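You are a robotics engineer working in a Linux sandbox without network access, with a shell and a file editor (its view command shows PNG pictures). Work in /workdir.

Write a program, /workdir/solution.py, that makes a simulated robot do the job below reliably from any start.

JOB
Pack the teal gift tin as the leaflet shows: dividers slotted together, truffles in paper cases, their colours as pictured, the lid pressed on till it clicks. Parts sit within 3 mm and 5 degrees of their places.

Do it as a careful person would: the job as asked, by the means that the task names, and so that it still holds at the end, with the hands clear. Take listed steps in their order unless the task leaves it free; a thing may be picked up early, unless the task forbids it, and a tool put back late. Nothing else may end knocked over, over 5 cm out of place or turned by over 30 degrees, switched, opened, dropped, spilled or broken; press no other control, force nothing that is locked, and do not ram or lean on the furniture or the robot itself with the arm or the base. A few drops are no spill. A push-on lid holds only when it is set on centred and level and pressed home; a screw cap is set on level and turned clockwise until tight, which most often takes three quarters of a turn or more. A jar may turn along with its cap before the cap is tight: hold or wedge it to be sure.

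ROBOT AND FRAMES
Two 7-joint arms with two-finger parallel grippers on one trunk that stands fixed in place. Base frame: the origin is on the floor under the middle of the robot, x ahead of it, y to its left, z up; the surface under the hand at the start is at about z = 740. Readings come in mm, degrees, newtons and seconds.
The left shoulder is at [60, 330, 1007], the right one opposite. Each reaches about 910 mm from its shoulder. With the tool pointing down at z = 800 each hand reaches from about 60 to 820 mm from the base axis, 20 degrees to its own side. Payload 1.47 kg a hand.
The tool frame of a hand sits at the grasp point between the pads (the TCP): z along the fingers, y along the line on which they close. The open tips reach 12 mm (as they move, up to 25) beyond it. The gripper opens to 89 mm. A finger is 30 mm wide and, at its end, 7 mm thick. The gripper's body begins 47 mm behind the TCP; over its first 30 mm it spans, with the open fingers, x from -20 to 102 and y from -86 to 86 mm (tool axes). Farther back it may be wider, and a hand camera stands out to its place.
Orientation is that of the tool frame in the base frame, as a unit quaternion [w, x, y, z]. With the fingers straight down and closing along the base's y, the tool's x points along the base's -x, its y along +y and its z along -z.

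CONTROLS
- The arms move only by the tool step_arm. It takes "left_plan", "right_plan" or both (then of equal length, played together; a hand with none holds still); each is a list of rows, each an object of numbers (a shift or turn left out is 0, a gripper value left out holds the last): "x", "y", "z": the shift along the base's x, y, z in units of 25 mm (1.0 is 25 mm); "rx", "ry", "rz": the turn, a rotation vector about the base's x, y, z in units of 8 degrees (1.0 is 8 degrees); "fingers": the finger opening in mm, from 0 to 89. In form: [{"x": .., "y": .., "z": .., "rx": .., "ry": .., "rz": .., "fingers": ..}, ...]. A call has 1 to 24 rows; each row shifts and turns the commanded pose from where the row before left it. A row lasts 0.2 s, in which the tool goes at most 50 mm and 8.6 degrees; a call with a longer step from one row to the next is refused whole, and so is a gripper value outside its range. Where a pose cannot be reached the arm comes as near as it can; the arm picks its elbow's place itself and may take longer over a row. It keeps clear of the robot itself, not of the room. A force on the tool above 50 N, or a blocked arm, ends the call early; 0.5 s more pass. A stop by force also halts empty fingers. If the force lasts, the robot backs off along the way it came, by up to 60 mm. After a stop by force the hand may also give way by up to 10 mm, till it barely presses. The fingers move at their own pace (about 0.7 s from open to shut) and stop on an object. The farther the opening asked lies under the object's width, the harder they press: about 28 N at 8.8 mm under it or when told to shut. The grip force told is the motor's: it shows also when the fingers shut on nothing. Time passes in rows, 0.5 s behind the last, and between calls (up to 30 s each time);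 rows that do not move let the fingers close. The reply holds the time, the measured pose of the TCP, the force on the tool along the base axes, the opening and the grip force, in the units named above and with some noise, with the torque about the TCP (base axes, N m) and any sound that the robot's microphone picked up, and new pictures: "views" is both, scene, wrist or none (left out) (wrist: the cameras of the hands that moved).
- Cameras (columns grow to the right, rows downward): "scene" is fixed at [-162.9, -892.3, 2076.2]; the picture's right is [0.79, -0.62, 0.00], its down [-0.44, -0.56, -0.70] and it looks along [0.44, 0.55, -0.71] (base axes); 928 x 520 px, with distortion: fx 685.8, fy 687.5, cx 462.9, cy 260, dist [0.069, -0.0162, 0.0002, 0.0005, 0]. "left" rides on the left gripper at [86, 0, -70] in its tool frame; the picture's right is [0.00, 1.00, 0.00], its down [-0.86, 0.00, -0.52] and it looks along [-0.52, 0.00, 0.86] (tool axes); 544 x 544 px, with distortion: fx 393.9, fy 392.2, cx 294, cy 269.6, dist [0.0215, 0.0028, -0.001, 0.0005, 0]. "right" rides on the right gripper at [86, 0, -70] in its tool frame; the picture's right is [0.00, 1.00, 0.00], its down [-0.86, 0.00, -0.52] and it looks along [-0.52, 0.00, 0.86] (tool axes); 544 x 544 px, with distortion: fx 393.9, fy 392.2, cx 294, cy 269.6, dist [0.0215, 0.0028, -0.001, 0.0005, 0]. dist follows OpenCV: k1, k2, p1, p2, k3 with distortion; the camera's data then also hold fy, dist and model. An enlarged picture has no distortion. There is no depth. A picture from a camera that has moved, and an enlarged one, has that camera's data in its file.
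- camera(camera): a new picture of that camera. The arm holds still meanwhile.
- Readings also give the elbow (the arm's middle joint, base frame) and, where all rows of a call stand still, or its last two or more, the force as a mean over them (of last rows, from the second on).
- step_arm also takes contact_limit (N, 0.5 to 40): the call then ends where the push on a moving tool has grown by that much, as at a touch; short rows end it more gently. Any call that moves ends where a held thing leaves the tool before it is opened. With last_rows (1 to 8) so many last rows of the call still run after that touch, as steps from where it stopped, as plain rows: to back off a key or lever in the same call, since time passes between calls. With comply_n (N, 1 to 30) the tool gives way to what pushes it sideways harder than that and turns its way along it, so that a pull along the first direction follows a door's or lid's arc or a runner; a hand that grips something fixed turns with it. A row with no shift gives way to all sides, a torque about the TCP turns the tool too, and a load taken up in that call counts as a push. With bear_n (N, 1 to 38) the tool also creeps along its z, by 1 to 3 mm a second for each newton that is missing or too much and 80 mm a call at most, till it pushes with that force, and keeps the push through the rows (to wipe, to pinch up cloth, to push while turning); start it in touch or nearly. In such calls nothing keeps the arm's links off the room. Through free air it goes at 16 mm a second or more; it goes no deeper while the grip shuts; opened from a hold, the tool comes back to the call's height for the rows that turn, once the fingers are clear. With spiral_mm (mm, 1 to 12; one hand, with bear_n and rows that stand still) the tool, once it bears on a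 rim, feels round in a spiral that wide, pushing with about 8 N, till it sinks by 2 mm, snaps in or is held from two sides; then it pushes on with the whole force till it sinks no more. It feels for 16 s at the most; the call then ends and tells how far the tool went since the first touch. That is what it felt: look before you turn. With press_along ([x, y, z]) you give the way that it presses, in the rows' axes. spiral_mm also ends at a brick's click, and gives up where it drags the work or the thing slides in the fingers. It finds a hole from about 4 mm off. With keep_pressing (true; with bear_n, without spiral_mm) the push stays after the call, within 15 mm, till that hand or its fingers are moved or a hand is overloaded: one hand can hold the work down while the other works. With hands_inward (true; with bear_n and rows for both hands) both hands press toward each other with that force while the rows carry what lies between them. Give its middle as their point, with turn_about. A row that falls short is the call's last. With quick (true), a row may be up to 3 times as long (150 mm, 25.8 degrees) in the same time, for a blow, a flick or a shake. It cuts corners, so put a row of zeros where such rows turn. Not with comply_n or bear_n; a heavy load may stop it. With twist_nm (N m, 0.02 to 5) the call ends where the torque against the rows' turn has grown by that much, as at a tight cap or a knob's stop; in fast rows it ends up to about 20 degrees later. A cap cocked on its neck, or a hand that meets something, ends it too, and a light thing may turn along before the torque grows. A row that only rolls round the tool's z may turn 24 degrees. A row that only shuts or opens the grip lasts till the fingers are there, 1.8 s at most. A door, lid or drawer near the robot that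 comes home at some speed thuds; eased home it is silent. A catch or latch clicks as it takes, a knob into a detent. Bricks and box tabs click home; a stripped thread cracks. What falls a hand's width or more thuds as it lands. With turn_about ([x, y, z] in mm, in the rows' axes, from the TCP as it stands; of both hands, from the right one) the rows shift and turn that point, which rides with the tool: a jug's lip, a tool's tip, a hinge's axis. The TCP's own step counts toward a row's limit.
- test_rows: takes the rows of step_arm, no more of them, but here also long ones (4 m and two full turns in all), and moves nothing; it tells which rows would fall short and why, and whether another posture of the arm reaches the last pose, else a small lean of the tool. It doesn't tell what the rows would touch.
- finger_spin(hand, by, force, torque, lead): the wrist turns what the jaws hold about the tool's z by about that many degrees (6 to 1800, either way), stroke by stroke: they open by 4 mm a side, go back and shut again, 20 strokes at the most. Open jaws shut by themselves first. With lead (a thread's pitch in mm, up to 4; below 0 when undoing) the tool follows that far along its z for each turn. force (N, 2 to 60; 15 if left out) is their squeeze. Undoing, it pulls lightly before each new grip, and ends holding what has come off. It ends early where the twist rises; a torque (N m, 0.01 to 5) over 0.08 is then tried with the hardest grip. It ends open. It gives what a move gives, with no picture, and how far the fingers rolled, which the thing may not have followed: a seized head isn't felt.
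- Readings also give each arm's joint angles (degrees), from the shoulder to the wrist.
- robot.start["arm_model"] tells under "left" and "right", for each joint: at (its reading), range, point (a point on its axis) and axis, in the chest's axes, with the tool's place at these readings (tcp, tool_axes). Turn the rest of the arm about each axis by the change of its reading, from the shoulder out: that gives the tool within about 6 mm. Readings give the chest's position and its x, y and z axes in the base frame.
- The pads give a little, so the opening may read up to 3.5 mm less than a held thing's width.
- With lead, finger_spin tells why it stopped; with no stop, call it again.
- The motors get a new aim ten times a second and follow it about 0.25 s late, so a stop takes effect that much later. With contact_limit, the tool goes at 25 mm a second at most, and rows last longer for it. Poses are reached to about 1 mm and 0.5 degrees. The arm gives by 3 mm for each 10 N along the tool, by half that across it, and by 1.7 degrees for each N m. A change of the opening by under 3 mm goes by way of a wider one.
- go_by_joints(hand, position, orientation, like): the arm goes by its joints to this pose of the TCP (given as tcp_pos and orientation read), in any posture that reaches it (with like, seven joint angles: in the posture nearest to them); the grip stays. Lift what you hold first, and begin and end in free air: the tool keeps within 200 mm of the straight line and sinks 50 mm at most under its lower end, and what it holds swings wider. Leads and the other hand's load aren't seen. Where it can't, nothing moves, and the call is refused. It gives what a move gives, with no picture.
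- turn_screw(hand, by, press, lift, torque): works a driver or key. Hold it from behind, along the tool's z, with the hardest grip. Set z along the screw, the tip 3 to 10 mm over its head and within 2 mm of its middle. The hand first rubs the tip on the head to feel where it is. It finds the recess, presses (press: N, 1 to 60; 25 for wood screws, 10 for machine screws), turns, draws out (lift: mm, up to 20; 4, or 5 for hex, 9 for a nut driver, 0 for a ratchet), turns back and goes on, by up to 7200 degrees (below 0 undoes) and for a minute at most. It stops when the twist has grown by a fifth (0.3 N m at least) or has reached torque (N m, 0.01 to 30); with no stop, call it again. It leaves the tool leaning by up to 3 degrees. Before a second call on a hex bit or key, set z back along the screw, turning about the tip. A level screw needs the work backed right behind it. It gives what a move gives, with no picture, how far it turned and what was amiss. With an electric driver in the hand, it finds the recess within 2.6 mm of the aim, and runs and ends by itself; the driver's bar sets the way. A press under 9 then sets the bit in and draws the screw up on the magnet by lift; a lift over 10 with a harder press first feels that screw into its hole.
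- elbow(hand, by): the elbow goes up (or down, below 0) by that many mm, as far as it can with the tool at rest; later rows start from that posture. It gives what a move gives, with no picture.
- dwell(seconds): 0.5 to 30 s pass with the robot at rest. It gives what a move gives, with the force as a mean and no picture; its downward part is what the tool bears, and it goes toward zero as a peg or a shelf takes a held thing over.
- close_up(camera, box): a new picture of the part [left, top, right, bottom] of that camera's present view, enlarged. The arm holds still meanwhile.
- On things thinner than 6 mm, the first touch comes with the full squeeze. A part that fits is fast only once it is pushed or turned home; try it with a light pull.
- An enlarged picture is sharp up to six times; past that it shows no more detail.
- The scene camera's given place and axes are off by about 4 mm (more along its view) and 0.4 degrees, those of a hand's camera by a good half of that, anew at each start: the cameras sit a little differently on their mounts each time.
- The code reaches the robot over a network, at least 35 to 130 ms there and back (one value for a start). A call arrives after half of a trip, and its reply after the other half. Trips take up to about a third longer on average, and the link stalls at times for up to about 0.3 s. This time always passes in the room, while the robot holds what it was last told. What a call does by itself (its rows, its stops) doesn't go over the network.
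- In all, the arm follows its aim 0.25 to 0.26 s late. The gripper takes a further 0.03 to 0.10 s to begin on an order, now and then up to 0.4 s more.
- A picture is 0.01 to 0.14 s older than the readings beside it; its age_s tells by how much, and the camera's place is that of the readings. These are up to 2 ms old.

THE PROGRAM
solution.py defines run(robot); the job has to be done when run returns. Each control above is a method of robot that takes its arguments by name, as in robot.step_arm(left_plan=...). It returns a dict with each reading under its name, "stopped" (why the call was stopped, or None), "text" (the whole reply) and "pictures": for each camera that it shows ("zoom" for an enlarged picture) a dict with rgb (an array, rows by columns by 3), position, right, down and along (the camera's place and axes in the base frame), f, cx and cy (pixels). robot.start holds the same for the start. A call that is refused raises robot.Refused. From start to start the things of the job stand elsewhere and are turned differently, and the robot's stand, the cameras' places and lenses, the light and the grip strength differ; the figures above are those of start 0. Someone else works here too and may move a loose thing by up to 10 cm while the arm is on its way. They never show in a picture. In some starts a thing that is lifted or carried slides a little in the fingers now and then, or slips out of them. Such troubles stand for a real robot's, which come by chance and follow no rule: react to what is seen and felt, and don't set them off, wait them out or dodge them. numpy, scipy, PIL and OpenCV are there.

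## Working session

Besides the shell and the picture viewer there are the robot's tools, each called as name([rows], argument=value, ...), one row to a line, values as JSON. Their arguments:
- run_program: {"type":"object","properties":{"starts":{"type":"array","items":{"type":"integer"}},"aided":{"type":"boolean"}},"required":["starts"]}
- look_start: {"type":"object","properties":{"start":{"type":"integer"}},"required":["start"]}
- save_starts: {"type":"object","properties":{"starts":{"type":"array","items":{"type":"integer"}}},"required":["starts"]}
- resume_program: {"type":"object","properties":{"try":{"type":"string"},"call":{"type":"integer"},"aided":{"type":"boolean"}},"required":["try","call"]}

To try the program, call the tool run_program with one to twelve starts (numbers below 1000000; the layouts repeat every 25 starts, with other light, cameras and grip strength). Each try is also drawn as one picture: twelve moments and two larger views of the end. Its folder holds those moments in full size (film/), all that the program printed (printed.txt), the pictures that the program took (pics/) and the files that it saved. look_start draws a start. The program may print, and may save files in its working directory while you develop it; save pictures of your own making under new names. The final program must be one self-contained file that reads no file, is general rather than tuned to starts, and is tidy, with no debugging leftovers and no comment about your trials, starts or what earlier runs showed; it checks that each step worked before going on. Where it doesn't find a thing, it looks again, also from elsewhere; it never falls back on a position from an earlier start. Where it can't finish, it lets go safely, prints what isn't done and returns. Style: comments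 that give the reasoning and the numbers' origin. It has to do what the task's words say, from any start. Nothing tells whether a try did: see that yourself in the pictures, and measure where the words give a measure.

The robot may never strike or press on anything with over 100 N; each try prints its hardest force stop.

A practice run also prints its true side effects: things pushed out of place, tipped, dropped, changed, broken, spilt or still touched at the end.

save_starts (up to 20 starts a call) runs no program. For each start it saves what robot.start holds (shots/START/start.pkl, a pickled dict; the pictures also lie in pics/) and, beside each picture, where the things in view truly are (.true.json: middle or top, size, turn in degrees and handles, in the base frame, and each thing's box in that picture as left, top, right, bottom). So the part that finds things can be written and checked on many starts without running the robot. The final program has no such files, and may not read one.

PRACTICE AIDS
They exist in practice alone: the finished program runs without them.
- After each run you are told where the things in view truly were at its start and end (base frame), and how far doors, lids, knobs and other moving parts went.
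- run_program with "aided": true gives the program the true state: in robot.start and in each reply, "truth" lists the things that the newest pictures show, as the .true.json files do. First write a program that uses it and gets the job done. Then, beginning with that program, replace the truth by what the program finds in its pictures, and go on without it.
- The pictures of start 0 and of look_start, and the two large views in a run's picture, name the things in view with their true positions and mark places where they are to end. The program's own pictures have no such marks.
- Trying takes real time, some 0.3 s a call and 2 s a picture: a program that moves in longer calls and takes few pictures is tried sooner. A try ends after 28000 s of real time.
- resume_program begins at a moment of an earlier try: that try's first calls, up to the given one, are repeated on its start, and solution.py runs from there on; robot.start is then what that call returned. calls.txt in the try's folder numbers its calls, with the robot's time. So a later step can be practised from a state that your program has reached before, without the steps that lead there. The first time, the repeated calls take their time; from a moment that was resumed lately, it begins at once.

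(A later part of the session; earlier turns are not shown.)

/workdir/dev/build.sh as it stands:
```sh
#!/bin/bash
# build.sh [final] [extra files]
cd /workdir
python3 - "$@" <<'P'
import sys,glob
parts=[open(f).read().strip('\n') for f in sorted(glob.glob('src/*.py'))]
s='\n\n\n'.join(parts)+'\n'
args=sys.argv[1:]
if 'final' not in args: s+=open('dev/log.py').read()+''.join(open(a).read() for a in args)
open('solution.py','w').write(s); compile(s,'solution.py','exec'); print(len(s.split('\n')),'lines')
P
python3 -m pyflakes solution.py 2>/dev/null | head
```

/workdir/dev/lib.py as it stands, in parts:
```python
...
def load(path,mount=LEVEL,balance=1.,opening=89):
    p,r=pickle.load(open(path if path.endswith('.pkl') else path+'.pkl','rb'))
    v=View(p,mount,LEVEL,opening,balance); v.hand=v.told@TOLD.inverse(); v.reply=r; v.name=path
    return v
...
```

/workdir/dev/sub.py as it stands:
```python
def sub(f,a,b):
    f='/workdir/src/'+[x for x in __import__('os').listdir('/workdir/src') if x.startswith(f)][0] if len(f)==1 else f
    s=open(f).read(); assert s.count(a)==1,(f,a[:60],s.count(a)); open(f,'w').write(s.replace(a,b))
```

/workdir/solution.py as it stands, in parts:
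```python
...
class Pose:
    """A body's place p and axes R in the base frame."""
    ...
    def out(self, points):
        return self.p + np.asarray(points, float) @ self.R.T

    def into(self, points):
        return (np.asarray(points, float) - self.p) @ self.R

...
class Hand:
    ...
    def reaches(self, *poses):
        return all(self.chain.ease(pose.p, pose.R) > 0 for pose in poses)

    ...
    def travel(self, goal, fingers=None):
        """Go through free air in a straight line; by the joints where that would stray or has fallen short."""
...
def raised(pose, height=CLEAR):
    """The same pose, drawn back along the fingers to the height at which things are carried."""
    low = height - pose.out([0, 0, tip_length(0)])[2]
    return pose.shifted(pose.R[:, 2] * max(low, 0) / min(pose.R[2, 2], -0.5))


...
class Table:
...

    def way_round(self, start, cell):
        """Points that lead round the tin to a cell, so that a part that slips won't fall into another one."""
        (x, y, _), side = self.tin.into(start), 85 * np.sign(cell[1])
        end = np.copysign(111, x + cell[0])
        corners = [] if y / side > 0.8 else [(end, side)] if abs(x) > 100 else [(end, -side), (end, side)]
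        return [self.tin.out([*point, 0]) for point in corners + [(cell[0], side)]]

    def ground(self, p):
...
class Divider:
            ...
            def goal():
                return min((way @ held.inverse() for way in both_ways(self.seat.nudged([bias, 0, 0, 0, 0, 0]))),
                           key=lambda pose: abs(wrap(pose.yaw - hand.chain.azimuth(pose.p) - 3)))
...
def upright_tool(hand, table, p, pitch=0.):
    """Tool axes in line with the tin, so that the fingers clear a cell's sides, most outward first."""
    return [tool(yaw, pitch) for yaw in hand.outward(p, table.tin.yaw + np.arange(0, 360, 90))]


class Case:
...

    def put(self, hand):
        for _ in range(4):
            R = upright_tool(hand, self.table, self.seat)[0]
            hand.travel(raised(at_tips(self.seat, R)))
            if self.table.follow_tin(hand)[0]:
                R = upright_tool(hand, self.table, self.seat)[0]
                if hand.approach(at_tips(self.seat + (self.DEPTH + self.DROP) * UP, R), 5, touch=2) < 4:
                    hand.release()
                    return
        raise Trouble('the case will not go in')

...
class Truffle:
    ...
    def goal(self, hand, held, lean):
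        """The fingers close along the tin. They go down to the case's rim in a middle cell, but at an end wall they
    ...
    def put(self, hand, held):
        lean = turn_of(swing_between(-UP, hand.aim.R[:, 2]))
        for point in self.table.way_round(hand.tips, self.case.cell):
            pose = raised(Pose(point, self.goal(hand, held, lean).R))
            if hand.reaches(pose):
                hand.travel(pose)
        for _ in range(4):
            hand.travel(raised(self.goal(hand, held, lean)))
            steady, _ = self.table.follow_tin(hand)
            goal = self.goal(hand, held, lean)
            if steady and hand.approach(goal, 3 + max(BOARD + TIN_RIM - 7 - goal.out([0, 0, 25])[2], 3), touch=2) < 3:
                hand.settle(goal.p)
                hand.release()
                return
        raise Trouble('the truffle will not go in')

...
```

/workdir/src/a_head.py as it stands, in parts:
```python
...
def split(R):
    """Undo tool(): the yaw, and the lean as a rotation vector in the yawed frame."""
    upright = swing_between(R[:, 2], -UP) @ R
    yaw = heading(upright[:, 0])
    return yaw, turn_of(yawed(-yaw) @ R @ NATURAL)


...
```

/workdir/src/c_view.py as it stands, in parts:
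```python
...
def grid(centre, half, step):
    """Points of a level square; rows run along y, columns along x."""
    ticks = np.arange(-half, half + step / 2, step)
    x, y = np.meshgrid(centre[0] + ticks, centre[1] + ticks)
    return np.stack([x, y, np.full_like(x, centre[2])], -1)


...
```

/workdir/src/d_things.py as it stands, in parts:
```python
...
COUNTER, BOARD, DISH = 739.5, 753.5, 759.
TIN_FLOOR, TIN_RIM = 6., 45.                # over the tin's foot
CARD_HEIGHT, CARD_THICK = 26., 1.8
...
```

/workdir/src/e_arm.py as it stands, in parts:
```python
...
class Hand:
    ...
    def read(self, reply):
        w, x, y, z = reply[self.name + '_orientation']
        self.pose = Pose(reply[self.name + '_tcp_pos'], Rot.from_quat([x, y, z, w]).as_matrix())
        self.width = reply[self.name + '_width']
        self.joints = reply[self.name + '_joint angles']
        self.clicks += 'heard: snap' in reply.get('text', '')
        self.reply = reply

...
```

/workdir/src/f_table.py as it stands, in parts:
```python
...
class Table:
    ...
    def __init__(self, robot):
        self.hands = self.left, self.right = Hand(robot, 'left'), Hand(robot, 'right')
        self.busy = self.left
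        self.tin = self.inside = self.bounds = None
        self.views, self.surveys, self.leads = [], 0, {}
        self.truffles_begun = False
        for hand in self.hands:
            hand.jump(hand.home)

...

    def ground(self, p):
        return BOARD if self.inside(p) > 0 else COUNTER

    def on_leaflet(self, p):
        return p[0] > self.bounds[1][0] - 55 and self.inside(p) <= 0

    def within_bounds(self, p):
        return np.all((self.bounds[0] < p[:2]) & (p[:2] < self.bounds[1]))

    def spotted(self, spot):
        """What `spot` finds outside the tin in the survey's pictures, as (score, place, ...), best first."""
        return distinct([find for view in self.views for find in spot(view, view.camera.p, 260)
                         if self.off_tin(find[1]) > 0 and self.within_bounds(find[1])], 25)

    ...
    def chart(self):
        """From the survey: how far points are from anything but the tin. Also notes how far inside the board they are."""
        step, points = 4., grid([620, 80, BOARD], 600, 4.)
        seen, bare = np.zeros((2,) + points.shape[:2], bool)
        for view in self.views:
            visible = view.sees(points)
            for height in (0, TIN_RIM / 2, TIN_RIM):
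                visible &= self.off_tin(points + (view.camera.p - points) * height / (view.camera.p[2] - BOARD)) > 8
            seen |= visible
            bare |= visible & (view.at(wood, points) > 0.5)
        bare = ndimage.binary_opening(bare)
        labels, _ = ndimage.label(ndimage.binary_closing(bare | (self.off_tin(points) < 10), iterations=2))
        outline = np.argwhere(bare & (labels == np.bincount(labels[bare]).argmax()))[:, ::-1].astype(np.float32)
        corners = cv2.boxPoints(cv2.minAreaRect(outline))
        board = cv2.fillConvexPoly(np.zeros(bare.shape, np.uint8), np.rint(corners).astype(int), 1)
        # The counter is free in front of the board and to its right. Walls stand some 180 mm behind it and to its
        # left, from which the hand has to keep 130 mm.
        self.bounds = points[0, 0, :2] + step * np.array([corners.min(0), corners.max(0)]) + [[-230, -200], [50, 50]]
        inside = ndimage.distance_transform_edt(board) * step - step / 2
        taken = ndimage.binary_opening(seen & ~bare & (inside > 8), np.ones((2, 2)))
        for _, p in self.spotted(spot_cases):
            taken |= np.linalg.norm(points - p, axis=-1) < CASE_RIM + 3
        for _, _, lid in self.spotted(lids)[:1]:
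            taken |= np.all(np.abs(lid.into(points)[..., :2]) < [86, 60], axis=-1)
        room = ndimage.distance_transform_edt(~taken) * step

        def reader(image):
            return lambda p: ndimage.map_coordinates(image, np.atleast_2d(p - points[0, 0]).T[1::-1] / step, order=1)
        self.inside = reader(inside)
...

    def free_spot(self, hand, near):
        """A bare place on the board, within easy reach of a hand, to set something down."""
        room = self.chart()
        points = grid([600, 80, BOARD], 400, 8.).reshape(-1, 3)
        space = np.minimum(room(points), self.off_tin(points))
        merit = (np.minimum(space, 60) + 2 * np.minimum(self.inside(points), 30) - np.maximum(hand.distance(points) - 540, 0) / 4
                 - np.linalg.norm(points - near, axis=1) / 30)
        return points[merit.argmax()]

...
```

```bash
cd /workdir && cat > /tmp/e.py <<'EOF'
exec(open('dev/sub.py').read())
sub('d',"""TIN_FLOOR, TIN_RIM = 6., 45. ""","""BOARD_HALF = np.array([180., 420.])         # the board lies square to the robot
TIN_FLOOR, TIN_RIM = 6., 45. """)
sub('f',"self.tin = self.inside = self.bounds = None","self.tin = self.board = None")
sub('f','''    def ground(self, p):
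        return BOARD if self.inside(p) > 0 else COUNTER

    def on_leaflet(self, p):
        return p[0] > self.bounds[1][0] - 55 and self.inside(p) <= 0

    def within_bounds(self, p):
        return np.all((self.bounds[0] < p[:2]) & (p[:2] < self.bounds[1]))
''','''    def inside(self, p):
        """How far points are inside the board's edge."""
        return (BOARD_HALF - np.abs(p[..., :2] - self.board)).min(-1)

    def ground(self, p):
        return BOARD if self.inside(p) > 0 else COUNTER

    def on_leaflet(self, p):
        return p[0] > self.board[0] + BOARD_HALF[0]

    def within_bounds(self, p):
        """The counter is free in front of the board and to its right. Walls stand some 180 mm behind it and to its
        left, from which the hand has to keep 130 mm."""
        return np.all((-BOARD_HALF - [230, 200] < p[:2] - self.board) & (p[:2] - self.board < BOARD_HALF + 50))
''')
sub('f','''        """From the survey: how far points are from anything but the tin. Also notes how far inside the board they are."""
''','''        """Note from the survey where the board lies, and tell how far points on it are from anything but the tin."""
''')
s=open('src/f_table.py').read()
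a=s.index("        bare = ndimage.binary_opening(bare)\n"); b=s.index("        for _, p in self.spotted(spot_cases):")
s=s[:a]+'''        # A sheen on the counter may pass for wood here and there, so the board is fitted as a whole.
        cover = ndimage.uniform_filter(2. * bare - seen, (2 * BOARD_HALF[::-1] / step + 1).astype(int), mode='constant')
        self.board = points[np.unravel_index(cover.argmax(), cover.shape)][:2]
        taken = ndimage.binary_opening(seen & ~ndimage.binary_opening(bare) & (self.inside(points) > 8), np.ones((2, 2)))
'''+s[b:]
a=s.index("\n        def reader(image):"); b=s.index("    def free_spot")
s=s[:a]+'''        return lambda p: ndimage.map_coordinates(room, np.atleast_2d(p - points[0, 0]).T[1::-1] / step, order=1)

'''+s[b:]
open('src/f_table.py','w').write(s)
EOF
python3 /tmp/e.py; sed -n '/def chart/,/def suits/p' src/f_table.py
cat > dev/t_x.py <<'EOF'
exec(open('/workdir/dev/lib.py').read())
from collections import defaultdict
res=defaultdict(list)
step, points = 4., grid([620, 80, BOARD], 600, 4.)
for run,e,seen,bare,p,R in pickle.load(open('/workdir/dev/boards.pkl','rb')):
    cover = ndimage.uniform_filter(2. * bare - seen, (2 * BOARD_HALF[::-1] / step + 1).astype(int), mode='constant')
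    res[int(run.split('start')[1])].append(points[np.unravel_index(cover.argmax(), cover.shape)][:2])
for k in sorted(res): a=np.array(res[k]); print(k,len(a),a.min(0),a.max(0))
EOF
python3 dev/t_x.py
```

```text
    def chart(self):
        """Note from the survey where the board lies, and tell how far points on it are from anything but the tin."""
        step, points = 4., grid([620, 80, BOARD], 600, 4.)
        seen, bare = np.zeros((2,) + points.shape[:2], bool)
        for view in self.views:
            visible = view.sees(points)
            for height in (0, TIN_RIM / 2, TIN_RIM):
                visible &= self.off_tin(points + (view.camera.p - points) * height / (view.camera.p[2] - BOARD)) > 8
            seen |= visible
            bare |= visible & (view.at(wood, points) > 0.5)
        # A sheen on the counter may pass for wood here and there, so the board is fitted as a whole.
        cover = ndimage.uniform_filter(2. * bare - seen, (2 * BOARD_HALF[::-1] / step + 1).astype(int), mode='constant')
        self.board = points[np.unravel_index(cover.argmax(), cover.shape)][:2]
        taken = ndimage.binary_opening(seen & ~ndimage.binary_opening(bare) & (self.inside(points) > 8), np.ones((2, 2)))
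        for _, p in self.spotted(spot_cases):
            taken |= np.linalg.norm(points - p, axis=-1) < CASE_RIM + 3
        for _, _, lid in self.spotted(lids)[:1]:
            taken |= np.all(np.abs(lid.into(points)[..., :2]) < [86, 60], axis=-1)
        room = ndimage.distance_transform_edt(~taken) * step
        return lambda p: ndimage.map_coordinates(room, np.atleast_2d(p - points[0, 0]).T[1::-1] / step, order=1)

    def free_spot(self, hand, near):
        """A bare place on the board, within easy reach of a hand, to set something down."""
        room = self.chart()
        points = grid([600, 80, BOARD], 400, 8.).reshape(-1, 3)
        space = np.minimum(room(points), self.off_tin(points))
        merit = (np.minimum(space, 60) + 2 * np.minimum(self.inside(points), 30) - np.maximum(hand.distance(points) - 540, 0) / 4
                 - np.linalg.norm(points - near, axis=1) / 30)
        return points[merit.argmax()]

    def suits(self, hand, tin, margin=0.):
0 9 [664. -40.] [664. -36.]
1 15 [708. -60.] [708. -56.]
2 7 [664. 108.] [664. 112.]
3 9 [616.  56.] [616.  60.]
4 9 [616.   8.] [616.  12.]
5 5 [664. 108.] [664. 112.]
6 6 [664. -44.] [664. -40.]
7 4 [612. 160.] [616. 160.]
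8 11 [660.   8.] [664.  12.]
9 12 [616.   8.] [620.  12.]
10 4 [612.   8.] [612.   8.]
11 2 [668.  56.] [668.  60.]
12 2 [616.  60.] [616.  60.]
13 6 [612.   8.] [612.  12.]
14 1 [664. -40.] [664. -40.]
15 3 [664. 108.] [668. 112.]
16 3 [664. 112.] [664. 116.]
17 3 [616.  12.] [616.  12.]
18 12 [612. 168.] [612. 168.]
19 1 [616. 112.] [616. 112.]
20 7 [616.  60.] [616.  60.]
21 4 [664.  60.] [668.  60.]
22 3 [664. 108.] [668. 112.]
23 6 [612.   8.] [616.  12.]
24 6 [616. 108.] [616. 108.]
```

```bash
cd /workdir && cat src/g_dividers.py
```

```text
PINCH = 9.                                  # the fingertips go this far down a card
OFF_MIDDLE = {LONG: 0., SHORT: 24.}         # a short card is held beside its slot, so the fingers miss the long one


def pinched(length):
    """A card's pose in the frame of the hand that pinches it."""
    return Pose([OFF_MIDDLE[length], 0, tip_length(0) + CARD_HEIGHT / 2 - PINCH], NATURAL)


def both_ways(pose):
    return [pose, pose @ Pose([0, 0, 0], yawed(180))]


def holds_card(hand):
    return 0.8 < hand.width < 2.8


def along_card(hand, frames, opening=0.):
    """The hand's pose with its fingertips at one of these frames. To reach far it leans about the card's length."""
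    for lean in range(0, 28, 2):
        for frame in frames:
            grasp = frame @ at_tips(np.zeros(3), tool(0, roll=-np.sign(frame.into(hand.chain.shoulder)[1]) * lean), opening)
            if hand.reaches(grasp, raised(grasp), grasp.shifted(15 * UP)):
                return grasp
    raise Trouble('the card is out of reach')


def cards(view, near, half):
    """Where to look for a card: in the holder first, then wherever one may have fallen."""
    score, holder = spot_holder(view, near, half - 40)
    return [(1 + score, holder.p)] * int(score > 0.45) + spot_lying(view, near, half)


class Divider:
    """A step: one card goes into the tin. The long one slides into the end ribs, a short one onto its slot."""

    def __init__(self, table, name, length, x, yaw):
        self.table, self.name, self.length = table, name, length
        self.place = Pose([x, 0, TIN_FLOOR + CARD_HEIGHT / 2], yawed(yaw))
        self.card, self.inserted, self.flush, self.skew_limit = None, False, False, 2.

    @property
    def seat(self):
        return self.table.tin @ self.place

    def done(self, view):
        pose, share = spot_standing(view, self.seat.p, self.length, 4, self.seat.yaw + np.arange(-20, 20.1, 0.8))
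        self.card = pose if share > 0.5 else None
        if self.flush and (self.card is None or abs(self.skew) < self.skew_limit):
            self.skew_limit = 3.5
            return True
        return False

    @property
    def skew(self):
        return wrap(self.card.yaw - self.seat.yaw, 180)

    def work(self):
        if self.card is None and not self.inserted:
            hand, card = self.table.find('divider', cards, self.examine, keep=True)
            self.insert(*(self.take if card.tilt < 55 else self.hand_over)(hand, card))
        elif not self.flush:
            self.press(self.table.station(self.table.busy))
        else:
            self.straighten(self.table.station(self.table.busy))

    def examine(self, p):
        """One picture settles a card in its holder; a fallen one takes two more."""
        if self.table.on_leaflet(p):
            return None
        hand = self.table.station(self.table.nearest(p)[0])
        view = hand.look_down(p, 250, 120)
        score, holder = spot_holder(view, p, 30)
        if score > 0.35:
            card, share = spot_standing(view, holder.p + 5.5 * UP, self.length, 42, holder.yaw + np.arange(-6, 6.1, 0.6))
            if share > 0.82:                # a short card makes two thirds of a long one
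                return hand, card
        for _, middle in spot_lying(view, p, 70)[:2]:
            if self.table.off_tin(middle) > 0 and not self.table.on_leaflet(middle):
                card, share = fit_fallen([hand.look_down(middle, 250, 120, slant=s) for s in (0, 24)], middle, self.length)
                if share > 0.7:
                    return hand, card

    def take(self, hand, card):
        """Pinch a standing card by its top edge."""
        edge, opening = Pose(card.out([0, 0, CARD_HEIGHT / 2 - PINCH]), yawed(card.yaw)), 14 + card.tilt / 3
        grasp = along_card(hand, [way.shifted(-OFF_MIDDLE[self.length] * way.R[:, 0]) for way in both_ways(edge)])
        hand.travel(raised(grasp), fingers=opening)
        if hand.approach(grasp, PINCH + 4) < 3 and 2.8 < hand.grip(0) < 5:
            hand.grip(opening)              # two cards: one has dropped beside its neighbour, and stands 8 mm higher
            hand.shift((PINCH + 1.5) * UP, step=5)
            hand.grip(0)
        if not holds_card(hand):
            hand.release(opening)
            if card.tilt > 0:
                self.draw_out(hand, card)
            raise Trouble('the fingers missed the card')
        hand.lift(10)
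        return hand, pinched(self.length)

    def scoop(self, hand, card):
        """Take a flat card across its width, at an end, with the camera pointing off that end."""
        for way in sorted(both_ways(card), key=lambda way: hand.distance(way.out([self.length / 2, 0, 0]))):
            end = way.nudged([self.length / 2 - 2, 0, 0, -90 * np.sign(way.R[2, 1]), 0, 0])
            grasp = along_card(hand, [end.shifted(-4 * end.R[:, 2])], CARD_HEIGHT)
            hand.travel(raised(grasp), fingers=CARD_HEIGHT + 8)
            missing = hand.approach(grasp, 10, touch=1.5)
            if 1.5 < missing < 8:           # the fingers ride up on so thin a thing unless they bear on the ground
                hand.move(hand.aim, bear=4)
                hand.move(hand.aim, bear=4, fingers=CARD_HEIGHT - 6)
            if missing < 8 and abs(hand.grip(CARD_HEIGHT - 6) - CARD_HEIGHT) < 2.5:
                held = hand.pose.inverse() @ way
                hand.lift(CARD_HEIGHT + 8)
                return held
            hand.release(CARD_HEIGHT + 8)
        self.draw_out(hand, card)
        raise Trouble('the fingers missed the fallen card')

    def draw_out(self, hand, card):
        """Rest the fingertips on a card that is hemmed in, and draw it toward open ground; off the holder, lengthwise."""
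        table, room = self.table, self.table.chart()
        outline = Pose(card.p, yawed(card.yaw)).out(rectangle(self.length / 2, 35, 0, spacing=8.)[:, :3])

        def space(yaw):
            points = outline + 40 * yawed(yaw)[:, 0]
            return np.minimum.reduce([room(points), table.off_tin(points), table.inside(points)]).clip(max=15).sum()
        yaw = max(card.yaw + np.arange(0, 360, 45 if card.p[2] < BOARD + 10 else 180), key=space)
        rest = pitched(hand, card.p + 10 * yawed(yaw)[:, 0], 0, hand.outward(card.p, (yaw, yaw + 180))[:1])
        hand.travel(raised(rest), fingers=0)
        hand.approach(rest, touch=1.5, beyond=4)
        hand.move(hand.aim, bear=4)
        hand.shift(40 * yawed(yaw)[:, 0], step=4, bear=4)
        hand.shift(20 * UP)

    def hand_over(self, giver, card):
        """The other hand pinches the faces of a scooped card. The hands lean 45 degrees each way, back to back."""
        table = self.table
        taker = table.station(table.other(giver))
        spot = table.free_spot(taker, table.tin.p)
        held = self.scoop(table.use(giver), card)
        card = min(both_ways(Pose([520, 0, 875], turn([-45 * np.sign(taker.chain.shoulder[1]), 0, 0]))),
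                   key=lambda way: (way @ held.inverse()).R[2, 2])
        giver.travel(card @ held.inverse())
        giver.check(giver.width > CARD_HEIGHT - 4)
        grasp = card @ at_tips(np.array([-OFF_MIDDLE[self.length], 0, CARD_HEIGHT / 2 - PINCH]), tool(180))
        back = grasp.nudged([0, 0, -100, 0, 0, 0])
        taker.travel(back, fingers=30)
        taker.move(grasp, step=10, touch=3)
        if not 0.8 < taker.grip(0) < 6:     # till the giver lets go, the card may sit askew between the pads
            taker.move(back, step=10, fingers=30)
            taker.park()
            raise Trouble('the hand-over failed')
        giver.load, taker.load = None, (at_tips(spot + (CARD_HEIGHT - PINCH + 1) * UP, tool(0)), 10)
        giver.grip(CARD_HEIGHT + 14)
        giver.move(giver.aim.nudged([0, 0, -100, 0, 0, 0]), step=20)
        return table.use(taker), grasp.inverse() @ card

    def watch(self, hand, held):
        """The hand's own camera sees the card edge on, so the other one tells how it sits in the fingers.

        It looks from 60 degrees off the vertical, to have the teal wall behind the card and not the card-like floor.
        """
        viewer, card = self.table.other(hand), hand.pose @ held
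        away = hand.chain.azimuth(card.p)
        for aside in (0, 15, -15, 30, -30, 45, -45):
            for yaw in (card.yaw + aside + 90, card.yaw + aside - 90):
                pose = viewer.vantage(card.p, 265, yaw, 60)
                if abs(wrap(yaw - away)) < 120 and viewer.reaches(pose):
                    viewer.travel(pose, fingers=89)
                    view = viewer.look(card.p - 15 * UP, 115)
                    fit([view], tin_outline, self.table.tin, np.zeros(6), [3, 1.5], mount_slack=[1, 1, 1, 0, 0, 0])
                    card, share = spot_held(view, card, self.length, hand.pose)
                    viewer.park()
                    return hand.pose.inverse() @ card if share > 0.35 else held
        return held

    def insert(self, hand, held):
        """A card has half a millimetre of play at each end, so the hand gives way to the rim, ribs and slots."""
        drop = TIN_RIM - TIN_FLOOR
        for bias in (0, 0, 0.8, -0.8, 0, 1.5, -1.5, 0):
            def goal():
                return min((way @ held.inverse() for way in both_ways(self.seat.nudged([bias, 0, 0, 0, 0, 0]))),
                           key=lambda pose: abs(wrap(pose.yaw - hand.chain.azimuth(pose.p) - 3)))
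            hand.travel(goal().shifted((drop + 32) * UP))
            hand.check(holds_card(hand))
            if not self.table.follow_tin(hand)[0]:
                continue
            held = self.watch(hand, held)
            hand.move(goal().shifted((drop + 20) * UP))
            if hand.approach(goal().shifted((drop + 3) * UP), 0.) < 2:
                hand.shift(-(drop + 3) * UP, step=3, touch=7, give=1)
            missing = hand.pose.p[2] - goal().p[2]
            if missing < (19 if self.length == LONG else 15):       # ribs or slot have it; the rest is pressed home
                hand.release()
                self.inserted = True
                return
            hand.shift((drop + 10 - missing) * UP, step=5)
        raise Trouble('the card will not go in')

    def press(self, hand):
        """Press on both halves with shut fingers; where they stop tells whether the card is down."""
        reach, stops = (52 if self.length == LONG else 26), []
        R = tool(hand.outward(self.seat.p, (self.seat.yaw + 90, self.seat.yaw - 90))[0])
        hand.travel(raised(at_tips(self.seat.out([reach, 0, 0]), R)), fingers=0)
        if not self.table.follow_tin(hand)[0]:
            return
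        for x in (reach, -reach):
            goal = at_tips(self.seat.out([x, 0, CARD_HEIGHT / 2]), R)
            hand.move(goal.shifted(28 * UP))
            hand.move(goal.shifted(-4 * UP), step=3, touch=7)
            stops.append(hand.pose.p[2] - goal.p[2])
            hand.shift((28 - stops[-1]) * UP)
        self.inserted, self.flush = max(stops) > -2.5, np.abs(stops).max() < 1.8

    def straighten(self, hand):
        """Nothing but its slot holds a short card, so it can swivel. A pinch brings it into line with the pads."""
        way = min(both_ways(self.seat), key=lambda way: abs(wrap(way.yaw - hand.chain.azimuth(way.p))))
        grasp = at_tips(way.out([-28, 0, CARD_HEIGHT / 2 - 5]), tool(way.yaw))
        hand.travel(raised(grasp), fingers=min(10 + 1.6 * abs(self.skew), 34))
        if self.table.follow_tin(hand)[0] and hand.approach(grasp, 7) < 2:
            hand.settle(grasp.p)
            hand.grip(0)
            hand.release(8)
```

```bash
cd /workdir && cat > /tmp/e.py <<'EOF'
exec(open('dev/sub.py').read())
sub('f','''    def way_round(self, start, cell):
        """Points that lead round the tin to a cell, so that a part that slips won't fall into another one."""
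        (x, y, _), side = self.tin.into(start), 85 * np.sign(cell[1])
        end = np.copysign(111, x + cell[0])
        corners = [] if y / side > 0.8 else [(end, side)] if abs(x) > 100 else [(end, -side), (end, side)]
        return [self.tin.out([*point, 0]) for point in corners + [(cell[0], side)]]
''','''    def carry_round(self, hand, cell, R):
        """Go round the tin, 30 mm off its walls, to a cell's side, so that a part that slips won't fall into another."""
        (x, y, _), side = self.tin.into(hand.tips), 85 * np.sign(cell[1])
        end = np.copysign(111, x + cell[0])
        corners = [] if y / side > 0.8 else [(end, side)] if abs(x) > 100 else [(end, -side), (end, side)]
        for point in corners + [(cell[0], side)]:
            pose = raised(Pose(self.tin.out([*point, 0]), R))
            if hand.reaches(pose):
                hand.travel(pose)
''')
sub('i','''        for point in self.table.way_round(hand.tips, self.case.cell):
            pose = raised(Pose(point, self.goal(hand, held, lean).R))
            if hand.reaches(pose):
                hand.travel(pose)
''','''        self.table.carry_round(hand, self.case.cell, self.goal(hand, held, lean).R)
''')
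sub('h','''    def put(self, hand):
''','''    def put(self, hand):
        self.table.carry_round(hand, self.cell, upright_tool(hand, self.table, self.seat)[0])
''')
EOF
python3 /tmp/e.py; dev/build.sh; python3 -m pyflakes solution.py | head
```

```text
1937 lines
python3.13: No module named pyflakes
```

run_program(starts=[24,2,8,12,14,0,4,6,16,19], aided=true)

```text
start 24: the program ran to its end; ended at 1117 s after 672 calls; force stops 0; side effects: none; picture: runs/039_start24/film.png
truly, at the start (base frame, mm): gift tin middle [452.0, 36.0, 776.0], turned 63.0 degrees; long divider middle [745.0, 325.0, 771.0], turned -90.0 degrees; short divider middle [673.0, 325.0, 771.0], turned -90.0 degrees; short divider middle [709.0, 325.0, 771.0], turned -90.0 degrees; paper case middle [448.0, 322.0, 763.0], turned -123.0 degrees; dark truffle middle [664.0, -67.0, 774.0], turned -90.0 degrees; paper case middle [579.0, 171.0, 763.0], turned -107.0 degrees; coconut truffle middle [604.0, -67.0, 774.0], turned -40.0 degrees; paper case middle [595.0, 331.0, 763.0], turned -82.0 degrees; pistachio truffle middle [664.0, -183.0, 774.0], turned 10.0 degrees; paper case middle [618.0, 245.0, 763.0], turned -76.0 degrees; pistachio truffle middle [604.0, -125.0, 774.0], turned 60.0 degrees; paper case middle [547.0, 491.0, 763.0], turned 126.0 degrees; coconut truffle middle [604.0, -183.0, 774.0], turned 110.0 degrees; paper case middle [501.0, 187.0, 763.0], turned -136.0 degrees; dark truffle middle [664.0, -125.0, 774.0], turned 160.0 degrees
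truly, at the end (base frame, mm): gift tin middle [518.0, 35.0, 776.0], turned 63.0 degrees; long divider middle [518.0, 34.0, 773.0], turned 63.0 degrees; short divider middle [529.0, 57.0, 773.0], turned -27.0 degrees; short divider middle [506.0, 12.0, 773.0], turned -27.0 degrees; paper case middle [541.0, 23.0, 769.0], turned -125.0 degrees; dark truffle middle [517.0, -23.0, 777.0], turned -137.0 degrees; paper case middle [566.0, 70.0, 769.0], turned -104.0 degrees; coconut truffle middle [494.0, 47.0, 777.0], turned -96.0 degrees; paper case middle [517.0, -23.0, 769.0], turned -83.0 degrees; pistachio truffle middle [472.0, 0.0, 777.0], turned -74.0 degrees; paper case middle [494.0, 47.0, 769.0], turned -73.0 degrees; pistachio truffle middle [604.0, -125.0, 774.0], turned 60.0 degrees; paper case middle [519.0, 89.0, 769.0], turned 37.0 degrees; coconut truffle middle [604.0, -183.0, 774.0], turned 110.0 degrees; paper case middle [471.0, 0.0, 769.0], turned -134.0 degrees; dark truffle middle [519.0, 89.0, 777.0], turned 127.0 degrees
truffle 5 (coconut): no coconut truffle is to be seen
truffle 5 (coconut): no coconut truffle is to be seen
Stopped: truffle 5 (coconut) did not work out. Not done: truffle 5 (coconut), truffle 6 (pistachio), the lid
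t=1117 calls=672 pics=119

start 2: the program ran to its end; ended at 1103 s after 672 calls; force stops 0; side effects: none; picture: runs/039_start2/film.png
truly, at the start (base frame, mm): gift tin middle [503.0, 33.0, 775.0], turned 89.0 degrees; long divider middle [795.0, 325.0, 771.0], turned -90.0 degrees; short divider middle [723.0, 325.0, 771.0], turned -90.0 degrees; short divider middle [759.0, 325.0, 771.0], turned -90.0 degrees; paper case middle [630.0, 459.0, 763.0], turned 75.0 degrees; dark truffle middle [714.0, -67.0, 774.0], turned -90.0 degrees; paper case middle [542.0, 286.0, 763.0], turned 56.0 degrees; coconut truffle middle [654.0, -67.0, 774.0], turned -40.0 degrees; paper case middle [565.0, 185.0, 763.0], turned -84.0 degrees; pistachio truffle middle [714.0, -183.0, 774.0], turned 10.0 degrees; paper case middle [681.0, 236.0, 763.0], turned 81.0 degrees; pistachio truffle middle [654.0, -125.0, 774.0], turned 60.0 degrees; paper case middle [701.0, 431.0, 763.0], turned -46.0 degrees; coconut truffle middle [654.0, -183.0, 774.0], turned 110.0 degrees; paper case middle [501.0, 185.0, 763.0], turned 42.0 degrees; dark truffle middle [714.0, -125.0, 774.0], turned 160.0 degrees
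truly, at the end (base frame, mm): gift tin middle [543.0, 34.0, 776.0], turned 90.0 degrees; long divider middle [543.0, 34.0, 773.0], turned -90.0 degrees; short divider middle [543.0, 60.0, 773.0], turned -1.0 degrees; short divider middle [543.0, 8.0, 773.0], turned 0.0 degrees; paper case middle [517.0, 35.0, 769.0], turned 73.0 degrees; dark truffle middle [517.0, 87.0, 777.0], turned -108.0 degrees; paper case middle [569.0, -18.0, 769.0], turned 57.0 degrees; coconut truffle middle [570.0, 34.0, 777.0], turned -66.0 degrees; paper case middle [569.0, 34.0, 769.0], turned -83.0 degrees; pistachio truffle middle [569.0, 85.0, 777.0], turned 3.0 degrees; paper case middle [517.0, 86.0, 769.0], turned 78.0 degrees; pistachio truffle middle [517.0, -18.0, 777.0], turned 35.0 degrees; paper case middle [570.0, 84.0, 769.0], turned -42.0 degrees; coconut truffle middle [517.0, 35.0, 777.0], turned 96.0 degrees; paper case middle [517.0, -18.0, 769.0], turned 39.0 degrees; dark truffle middle [569.0, -18.0, 777.0], turned 146.0 degrees
The tin is packed.
t=1103 calls=672 pics=103

start 8: the program ran to its end; ended at 1006 s after 591 calls; force stops 0; side effects: none; picture: runs/039_start8/film.png
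truly, at the start (base frame, mm): gift tin middle [589.0, 10.0, 776.0], turned -90.0 degrees; long divider middle [795.0, 225.0, 771.0], turned -90.0 degrees; short divider middle [723.0, 225.0, 771.0], turned -90.0 degrees; short divider middle [759.0, 225.0, 771.0], turned -90.0 degrees; paper case middle [527.0, 261.0, 763.0], turned -64.0 degrees; dark truffle middle [714.0, -167.0, 774.0], turned -90.0 degrees; paper case middle [862.0, 308.0, 756.0], turned 42.0 degrees; coconut truffle middle [654.0, -167.0, 774.0], turned -40.0 degrees; paper case middle [493.0, 136.0, 763.0], turned 92.0 degrees; pistachio truffle middle [714.0, -283.0, 774.0], turned 10.0 degrees; paper case middle [602.0, 376.0, 763.0], turned 77.0 degrees; pistachio truffle middle [654.0, -225.0, 774.0], turned 60.0 degrees; paper case middle [606.0, 241.0, 763.0], turned 103.0 degrees; coconut truffle middle [654.0, -283.0, 774.0], turned 110.0 degrees; paper case middle [497.0, 342.0, 763.0], turned -84.0 degrees; dark truffle middle [714.0, -225.0, 774.0], turned 160.0 degrees
truly, at the end (base frame, mm): gift tin middle [590.0, 11.0, 776.0], turned -90.0 degrees; long divider middle [590.0, 12.0, 773.0], turned -90.0 degrees; short divider middle [590.0, 37.0, 773.0], turned 0.0 degrees; short divider middle [590.0, -15.0, 773.0], turned 0.0 degrees; paper case middle [615.0, -41.0, 769.0], turned -66.0 degrees; dark truffle middle [563.0, 64.0, 777.0], turned -107.0 degrees; paper case middle [564.0, -41.0, 769.0], turned -1.0 degrees; coconut truffle middle [615.0, 12.0, 777.0], turned -56.0 degrees; paper case middle [563.0, 63.0, 769.0], turned 94.0 degrees; pistachio truffle middle [564.0, -40.0, 777.0], turned 2.0 degrees; paper case middle [616.0, 11.0, 769.0], turned 75.0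 degrees; pistachio truffle middle [615.0, 64.0, 777.0], turned 49.0 degrees; paper case middle [616.0, 64.0, 769.0], turned 107.0 degrees; coconut truffle middle [564.0, 12.0, 777.0], turned 107.0 degrees; paper case middle [563.0, 11.0, 769.0], turned -81.0 degrees; dark truffle middle [616.0, -41.0, 777.0], turned 147.0 degrees
The tin is packed.
t=1006 calls=591 pics=88

start 12: the program ran to its end; ended at 1095 s after 629 calls; force stops 0; side effects: none; picture: runs/039_start12/film.png
truly, at the start (base frame, mm): gift tin middle [480.0, 116.0, 775.0], turned 175.0 degrees; long divider middle [745.0, 275.0, 771.0], turned -90.0 degrees; short divider middle [673.0, 275.0, 771.0], turned -90.0 degrees; short divider middle [709.0, 275.0, 771.0], turned -90.0 degrees; paper case middle [600.0, 373.0, 763.0], turned 174.0 degrees; dark truffle middle [664.0, -117.0, 774.0], turned -90.0 degrees; paper case middle [518.0, -14.0, 763.0], turned -72.0 degrees; coconut truffle middle [604.0, -117.0, 774.0], turned -40.0 degrees; paper case middle [592.0, 220.0, 763.0], turned -145.0 degrees; pistachio truffle middle [664.0, -233.0, 774.0], turned 10.0 degrees; paper case middle [809.0, 356.0, 756.0], turned -131.0 degrees; pistachio truffle middle [604.0, -175.0, 774.0], turned 60.0 degrees; paper case middle [415.0, 323.0, 757.0], turned -101.0 degrees; coconut truffle middle [604.0, -233.0, 774.0], turned 110.0 degrees; paper case middle [454.0, 236.0, 763.0], turned 180.0 degrees; dark truffle middle [664.0, -175.0, 774.0], turned 160.0 degrees
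truly, at the end (base frame, mm): gift tin middle [521.0, 115.0, 776.0], turned 115.0 degrees; long divider middle [521.0, 114.0, 773.0], turned -65.0 degrees; short divider middle [532.0, 91.0, 773.0], turned 25.0 degrees; short divider middle [510.0, 138.0, 773.0], turned 25.0 degrees; paper case middle [573.0, 77.0, 769.0], turned 77.0 degrees; dark truffle middle [664.0, -117.0, 774.0], turned -90.0 degrees; paper case middle [544.0, 126.0, 769.0], turned -70.0 degrees; coconut truffle middle [604.0, -117.0, 774.0], turned -40.0 degrees; paper case middle [523.0, 174.0, 769.0], turned -149.0 degrees; pistachio truffle middle [523.0, 173.0, 777.0], turned -15.0 degrees; paper case middle [497.0, 104.0, 769.0], turned 102.0 degrees; pistachio truffle middle [604.0, -175.0, 774.0], turned 60.0 degrees; paper case middle [519.0, 57.0, 769.0], turned 137.0 degrees; coconut truffle middle [544.0, 126.0, 777.0], turned 127.0 degrees; paper case middle [475.0, 151.0, 769.0], turned 86.0 degrees; dark truffle middle [574.0, 75.0, 777.0], turned -175.0 degrees
Stopped: truffle 3 (dark) did not work out. Not done: truffle 3 (dark), truffle 4 (dark), truffle 5 (coconut), truffle 6 (pistachio), the lid
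t=1095 calls=629 pics=97

start 14: the program ran to its end; ended at 1174 s after 716 calls; force stops 0; side effects: none; picture: runs/039_start14/film.png
truly, at the start (base frame, mm): gift tin middle [589.0, -40.0, 776.0], turned -90.0 degrees; long divider middle [795.0, 175.0, 771.0], turned -90.0 degrees; short divider middle [723.0, 175.0, 771.0], turned -90.0 degrees; short divider middle [759.0, 175.0, 771.0], turned -90.0 degrees; paper case middle [861.0, 263.0, 756.0], turned -133.0 degrees; dark truffle middle [714.0, -217.0, 774.0], turned -90.0 degrees; paper case middle [619.0, 239.0, 763.0], turned -5.0 degrees; coconut truffle middle [654.0, -217.0, 774.0], turned -40.0 degrees; paper case middle [490.0, -18.0, 763.0], turned -95.0 degrees; pistachio truffle middle [714.0, -333.0, 774.0], turned 10.0 degrees; paper case middle [531.0, -181.0, 763.0], turned -44.0 degrees; pistachio truffle middle [654.0, -275.0, 774.0], turned 60.0 degrees; paper case middle [594.0, 314.0, 763.0], turned -19.0 degrees; coconut truffle middle [654.0, -333.0, 774.0], turned 110.0 degrees; paper case middle [491.0, 116.0, 763.0], turned 131.0 degrees; dark truffle middle [714.0, -275.0, 774.0], turned 160.0 degrees
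truly, at the end (base frame, mm): gift tin middle [590.0, -39.0, 776.0], turned -90.0 degrees; long divider middle [590.0, -40.0, 773.0], turned 90.0 degrees; short divider middle [590.0, -14.0, 773.0], turned 0.0 degrees; short divider middle [590.0, -66.0, 773.0], turned 0.0 degrees; paper case middle [565.0, -91.0, 769.0], turned -180.0 degrees; dark truffle middle [564.0, 13.0, 777.0], turned -104.0 degrees; paper case middle [617.0, 13.0, 769.0], turned -4.0 degrees; coconut truffle middle [616.0, -39.0, 777.0], turned -51.0 degrees; paper case middle [564.0, -39.0, 769.0], turned -96.0 degrees; pistachio truffle middle [564.0, -91.0, 777.0], turned 8.0 degrees; paper case middle [564.0, 14.0, 769.0], turned 47.0 degrees; pistachio truffle middle [617.0, 13.0, 777.0], turned 55.0 degrees; paper case middle [616.0, -40.0, 769.0], turned -19.0 degrees; coconut truffle middle [564.0, -39.0, 777.0], turned 107.0 degrees; paper case middle [617.0, -91.0, 769.0], turned 135.0 degrees; dark truffle middle [616.0, -91.0, 777.0], turned 153.0 degrees
The tin is packed.
t=1174 calls=716 pics=92

start 0: the program ran to its end; ended at 1273 s after 704 calls; force stops 0; side effects: none; picture: runs/039_start0/film.png
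truly, at the start (base frame, mm): gift tin middle [588.0, -62.0, 776.0], turned -179.0 degrees; long divider middle [795.0, 175.0, 771.0], turned -90.0 degrees; short divider middle [723.0, 175.0, 771.0], turned -90.0 degrees; short divider middle [759.0, 175.0, 771.0], turned -90.0 degrees; paper case middle [465.0, 100.0, 756.0], turned 130.0 degrees; dark truffle middle [714.0, -217.0, 774.0], turned -90.0 degrees; paper case middle [591.0, 116.0, 763.0], turned -127.0 degrees; coconut truffle middle [654.0, -217.0, 774.0], turned -40.0 degrees; paper case middle [519.0, 191.0, 763.0], turned 168.0 degrees; pistachio truffle middle [714.0, -333.0, 774.0], turned 10.0 degrees; paper case middle [860.0, 264.0, 757.0], turned -88.0 degrees; pistachio truffle middle [654.0, -275.0, 774.0], turned 60.0 degrees; paper case middle [517.0, 271.0, 763.0], turned 146.0 degrees; coconut truffle middle [654.0, -333.0, 774.0], turned 110.0 degrees; paper case middle [650.0, 337.0, 763.0], turned 91.0 degrees; dark truffle middle [714.0, -275.0, 774.0], turned 160.0 degrees
truly, at the end (base frame, mm): gift tin middle [572.0, -57.0, 776.0], turned -179.0 degrees; long divider middle [573.0, -57.0, 773.0], turned 1.0 degrees; short divider middle [598.0, -57.0, 773.0], turned -89.0 degrees; short divider middle [547.0, -58.0, 773.0], turned -89.0 degrees; paper case middle [573.0, -84.0, 769.0], turned -42.0 degrees; dark truffle middle [521.0, -84.0, 777.0], turned -12.0 degrees; paper case middle [571.0, -31.0, 769.0], turned -126.0 degrees; coconut truffle middle [572.0, -31.0, 777.0], turned 41.0 degrees; paper case middle [624.0, -30.0, 769.0], turned 170.0 degrees; pistachio truffle middle [520.0, -32.0, 777.0], turned 98.0 degrees; paper case middle [625.0, -82.0,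 769.0], turned -88.0 degrees; pistachio truffle middle [625.0, -82.0, 777.0], turned 146.0 degrees; paper case middle [520.0, -32.0, 769.0], turned 145.0 degrees; coconut truffle middle [573.0, -83.0, 777.0], turned -162.0 degrees; paper case middle [520.0, -85.0, 769.0], turned 92.0 degrees; dark truffle middle [625.0, -29.0, 777.0], turned -116.0 degrees
The tin is packed.
t=1273 calls=704 pics=120

start 4: the program ran to its end; ended at 1155 s after 702 calls; force stops 0; side effects: none; picture: runs/039_start4/film.png
truly, at the start (base frame, mm): gift tin middle [503.0, 9.0, 776.0], turned -65.0 degrees; long divider middle [745.0, 225.0, 771.0], turned -90.0 degrees; short divider middle [673.0, 225.0, 771.0], turned -90.0 degrees; short divider middle [709.0, 225.0, 771.0], turned -90.0 degrees; paper case middle [568.0, 152.0, 763.0], turned 164.0 degrees; dark truffle middle [664.0, -167.0, 774.0], turned -90.0 degrees; paper case middle [601.0, 254.0, 763.0], turned -159.0 degrees; coconut truffle middle [604.0, -167.0, 774.0], turned -40.0 degrees; paper case middle [529.0, 326.0, 763.0], turned -27.0 degrees; pistachio truffle middle [664.0, -283.0, 774.0], turned 10.0 degrees; paper case middle [684.0, 358.0, 763.0], turned 89.0 degrees; pistachio truffle middle [604.0, -225.0, 774.0], turned 60.0 degrees; paper case middle [616.0, 387.0, 763.0], turned 125.0 degrees; coconut truffle middle [604.0, -283.0, 774.0], turned 110.0 degrees; paper case middle [455.0, 239.0, 763.0], turned -39.0 degrees; dark truffle middle [664.0, -225.0, 774.0], turned 160.0 degrees
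truly, at the end (base frame, mm): gift tin middle [520.0, 9.0, 776.0], turned -65.0 degrees; long divider middle [520.0, 8.0, 773.0], turned -65.0 degrees; short divider middle [509.0, 32.0, 773.0], turned 25.0 degrees; short divider middle [531.0, -15.0, 773.0], turned 25.0 degrees; paper case middle [518.0, -49.0, 769.0], turned 77.0 degrees; dark truffle middle [473.0, 44.0, 777.0], turned -83.0 degrees; paper case middle [543.0, 19.0, 769.0], turned 114.0 degrees; coconut truffle middle [496.0, -2.0, 777.0], turned -32.0 degrees; paper case middle [496.0, -1.0, 769.0], turned -116.0 degrees; pistachio truffle middle [520.0, 66.0, 777.0], turned 28.0 degrees; paper case middle [521.0, 66.0, 769.0], turned 1.0 degrees; pistachio truffle middle [518.0, -50.0, 777.0], turned 72.0 degrees; paper case middle [565.0, -28.0, 769.0], turned 38.0 degrees; coconut truffle middle [542.0, 18.0, 777.0], turned 133.0 degrees; paper case middle [474.0, 44.0, 769.0], turned -132.0 degrees; dark truffle middle [566.0, -27.0, 777.0], turned -169.0 degrees
The tin is packed.
t=1155 calls=702 pics=94

start 6: the program ran to its end; ended at 1104 s after 673 calls; force stops 0; side effects: none; picture: runs/039_start6/film.png
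truly, at the start (base frame, mm): gift tin middle [509.0, 5.0, 775.0], turned -31.0 degrees; long divider middle [795.0, 175.0, 771.0], turned -90.0 degrees; short divider middle [723.0, 175.0, 771.0], turned -90.0 degrees; short divider middle [759.0, 175.0, 771.0], turned -90.0 degrees; paper case middle [575.0, 164.0, 763.0], turned 72.0 degrees; dark truffle middle [714.0, -217.0, 774.0], turned -90.0 degrees; paper case middle [691.0, 326.0, 763.0], turned 32.0 degrees; coconut truffle middle [654.0, -217.0, 774.0], turned -40.0 degrees; paper case middle [518.0, 261.0, 763.0], turned 89.0 degrees; pistachio truffle middle [714.0, -333.0, 774.0], turned 10.0 degrees; paper case middle [519.0, -167.0, 763.0], turned 147.0 degrees; pistachio truffle middle [654.0, -275.0, 774.0], turned 60.0 degrees; paper case middle [655.0, -9.0, 763.0], turned 97.0 degrees; coconut truffle middle [654.0, -333.0, 774.0], turned 110.0 degrees; paper case middle [756.0, 264.0, 763.0], turned 7.0 degrees; dark truffle middle [714.0, -275.0, 774.0], turned 160.0 degrees
truly, at the end (base frame, mm): gift tin middle [550.0, 6.0, 776.0], turned -82.0 degrees; long divider middle [551.0, 5.0, 773.0], turned -82.0 degrees; short divider middle [547.0, 31.0, 773.0], turned 8.0 degrees; short divider middle [554.0, -20.0, 773.0], turned 8.0 degrees; paper case middle [517.0, 54.0, 769.0], turned 73.0 degrees; dark truffle middle [516.0, 54.0, 777.0], turned -97.0 degrees; paper case middle [524.0, 1.0, 769.0], turned 35.0 degrees; coconut truffle middle [577.0, 8.0, 777.0], turned -42.0 degrees; paper case middle [532.0, -50.0, 769.0], turned 0.0 degrees; pistachio truffle middle [569.0, 60.0, 777.0], turned -40.0 degrees; paper case middle [583.0, -43.0, 769.0], turned -125.0 degrees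; pistachio truffle middle [533.0, -50.0, 777.0], turned 63.0 degrees; paper case middle [569.0, 60.0, 769.0], turned 96.0 degrees; coconut truffle middle [524.0, 1.0, 777.0], turned 117.0 degrees; paper case middle [576.0, 9.0, 769.0], turned 8.0 degrees; dark truffle middle [584.0, -43.0, 777.0], turned -178.0 degrees
The tin is packed.
t=1104 calls=673 pics=107

start 16: the program ran to its end; ended at 1298 s after 792 calls; force stops 0; side effects: none; picture: runs/039_start16/film.png
truly, at the start (base frame, mm): gift tin middle [505.0, 27.0, 776.0], turned -55.0 degrees; long divider middle [795.0, 325.0, 771.0], turned -90.0 degrees; short divider middle [723.0, 325.0, 771.0], turned -90.0 degrees; short divider middle [759.0, 325.0, 771.0], turned -90.0 degrees; paper case middle [488.0, 199.0, 763.0], turned 15.0 degrees; dark truffle middle [714.0, -67.0, 774.0], turned -90.0 degrees; paper case middle [706.0, 463.0, 763.0], turned 2.0 degrees; coconut truffle middle [654.0, -67.0, 774.0], turned -40.0 degrees; paper case middle [494.0, 295.0, 763.0], turned 154.0 degrees; pistachio truffle middle [714.0, -183.0, 774.0], turned 10.0 degrees; paper case middle [864.0, 389.0, 749.0], turned 167.0 degrees; pistachio truffle middle [654.0, -125.0, 774.0], turned 60.0 degrees; paper case middle [583.0, 482.0, 763.0], turned 174.0 degrees; coconut truffle middle [654.0, -183.0, 774.0], turned 110.0 degrees; paper case middle [515.0, 362.0, 763.0], turned -97.0 degrees; dark truffle middle [714.0, -125.0, 774.0], turned 160.0 degrees
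truly, at the end (base frame, mm): gift tin middle [573.0, 46.0, 776.0], turned -56.0 degrees; long divider middle [573.0, 46.0, 773.0], turned -57.0 degrees; short divider middle [559.0, 68.0, 773.0], turned 34.0 degrees; short divider middle [587.0, 25.0, 773.0], turned 33.0 degrees; paper case middle [623.0, 17.0, 769.0], turned 16.0 degrees; dark truffle middle [522.0, 75.0, 777.0], turned -76.0 degrees; paper case middle [565.0, 104.0, 769.0], turned -94.0 degrees; coconut truffle middle [551.0, 32.0, 777.0], turned -45.0 degrees; paper case middle [552.0, 31.0, 769.0], turned 63.0 degrees; pistachio truffle middle [565.0, 104.0, 777.0], turned 33.0 degrees; paper case middle [580.0, -11.0, 769.0], turned 78.0 degrees; pistachio truffle middle [580.0, -12.0, 777.0], turned 69.0 degrees; paper case middle [595.0, 61.0, 769.0], turned 88.0 degrees; coconut truffle middle [594.0, 60.0, 777.0], turned 128.0 degrees; paper case middle [522.0, 75.0, 769.0], turned 171.0 degrees; dark truffle middle [624.0, 17.0, 777.0], turned -171.0 degrees
The tin is packed.
t=1298 calls=792 pics=102

start 19: the program ran to its end; ended at 1134 s after 679 calls; force stops 0; side effects: none; picture: runs/039_start19/film.png
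truly, at the start (base frame, mm): gift tin middle [539.0, 110.0, 776.0], turned -90.0 degrees; long divider middle [745.0, 325.0, 771.0], turned -90.0 degrees; short divider middle [673.0, 325.0, 771.0], turned -90.0 degrees; short divider middle [709.0, 325.0, 771.0], turned -90.0 degrees; paper case middle [594.0, 333.0, 763.0], turned -15.0 degrees; dark truffle middle [664.0, -67.0, 774.0], turned -90.0 degrees; paper case middle [436.0, 365.0, 763.0], turned -57.0 degrees; coconut truffle middle [604.0, -67.0, 774.0], turned -40.0 degrees; paper case middle [532.0, 478.0, 763.0], turned -136.0 degrees; pistachio truffle middle [664.0, -183.0, 774.0], turned 10.0 degrees; paper case middle [792.0, 354.0, 763.0], turned -89.0 degrees; pistachio truffle middle [604.0, -125.0, 774.0], turned 60.0 degrees; paper case middle [418.0, 284.0, 757.0], turned -99.0 degrees; coconut truffle middle [604.0, -183.0, 774.0], turned 110.0 degrees; paper case middle [552.0, 397.0, 763.0], turned 20.0 degrees; dark truffle middle [664.0, -125.0, 774.0], turned 160.0 degrees
truly, at the end (base frame, mm): gift tin middle [539.0, 107.0, 776.0], turned -91.0 degrees; long divider middle [540.0, 108.0, 773.0], turned 89.0 degrees; short divider middle [539.0, 81.0, 773.0], turned 7.0 degrees; short divider middle [540.0, 134.0, 773.0], turned -5.0 degrees; paper case middle [565.0, 107.0, 769.0], turned -14.0 degrees; dark truffle middle [513.0, 161.0, 777.0], turned -111.0 degrees; paper case middle [517.0, 114.0, 769.0], turned -63.0 degrees; coconut truffle middle [517.0, 114.0, 777.0], turned -69.0 degrees; paper case middle [565.0, 55.0, 769.0], turned -143.0 degrees; pistachio truffle middle [565.0, 158.0, 777.0], turned 10.0 degrees; paper case middle [513.0, 160.0, 769.0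], turned -100.0 degrees; pistachio truffle middle [604.0, -125.0, 774.0], turned 60.0 degrees; paper case middle [513.0, 55.0, 769.0], turned -141.0 degrees; coconut truffle middle [564.0, 106.0, 777.0], turned 95.0 degrees; paper case middle [565.0, 158.0, 769.0], turned 17.0 degrees; dark truffle middle [565.0, 54.0, 777.0], turned 155.0 degrees
Stopped: the first short divider did not work out. Not done: the first short divider, the second short divider, paper case 1, paper case 2, paper case 3, paper case 4, paper case 5, paper case 6, truffle 1 (pistachio), truffle 2 (coconut), truffle 3 (dark), truffle 4 (dark), truffle 5 (coconut), truffle 6 (pistachio), the lid
t=1134 calls=679 pics=97
```

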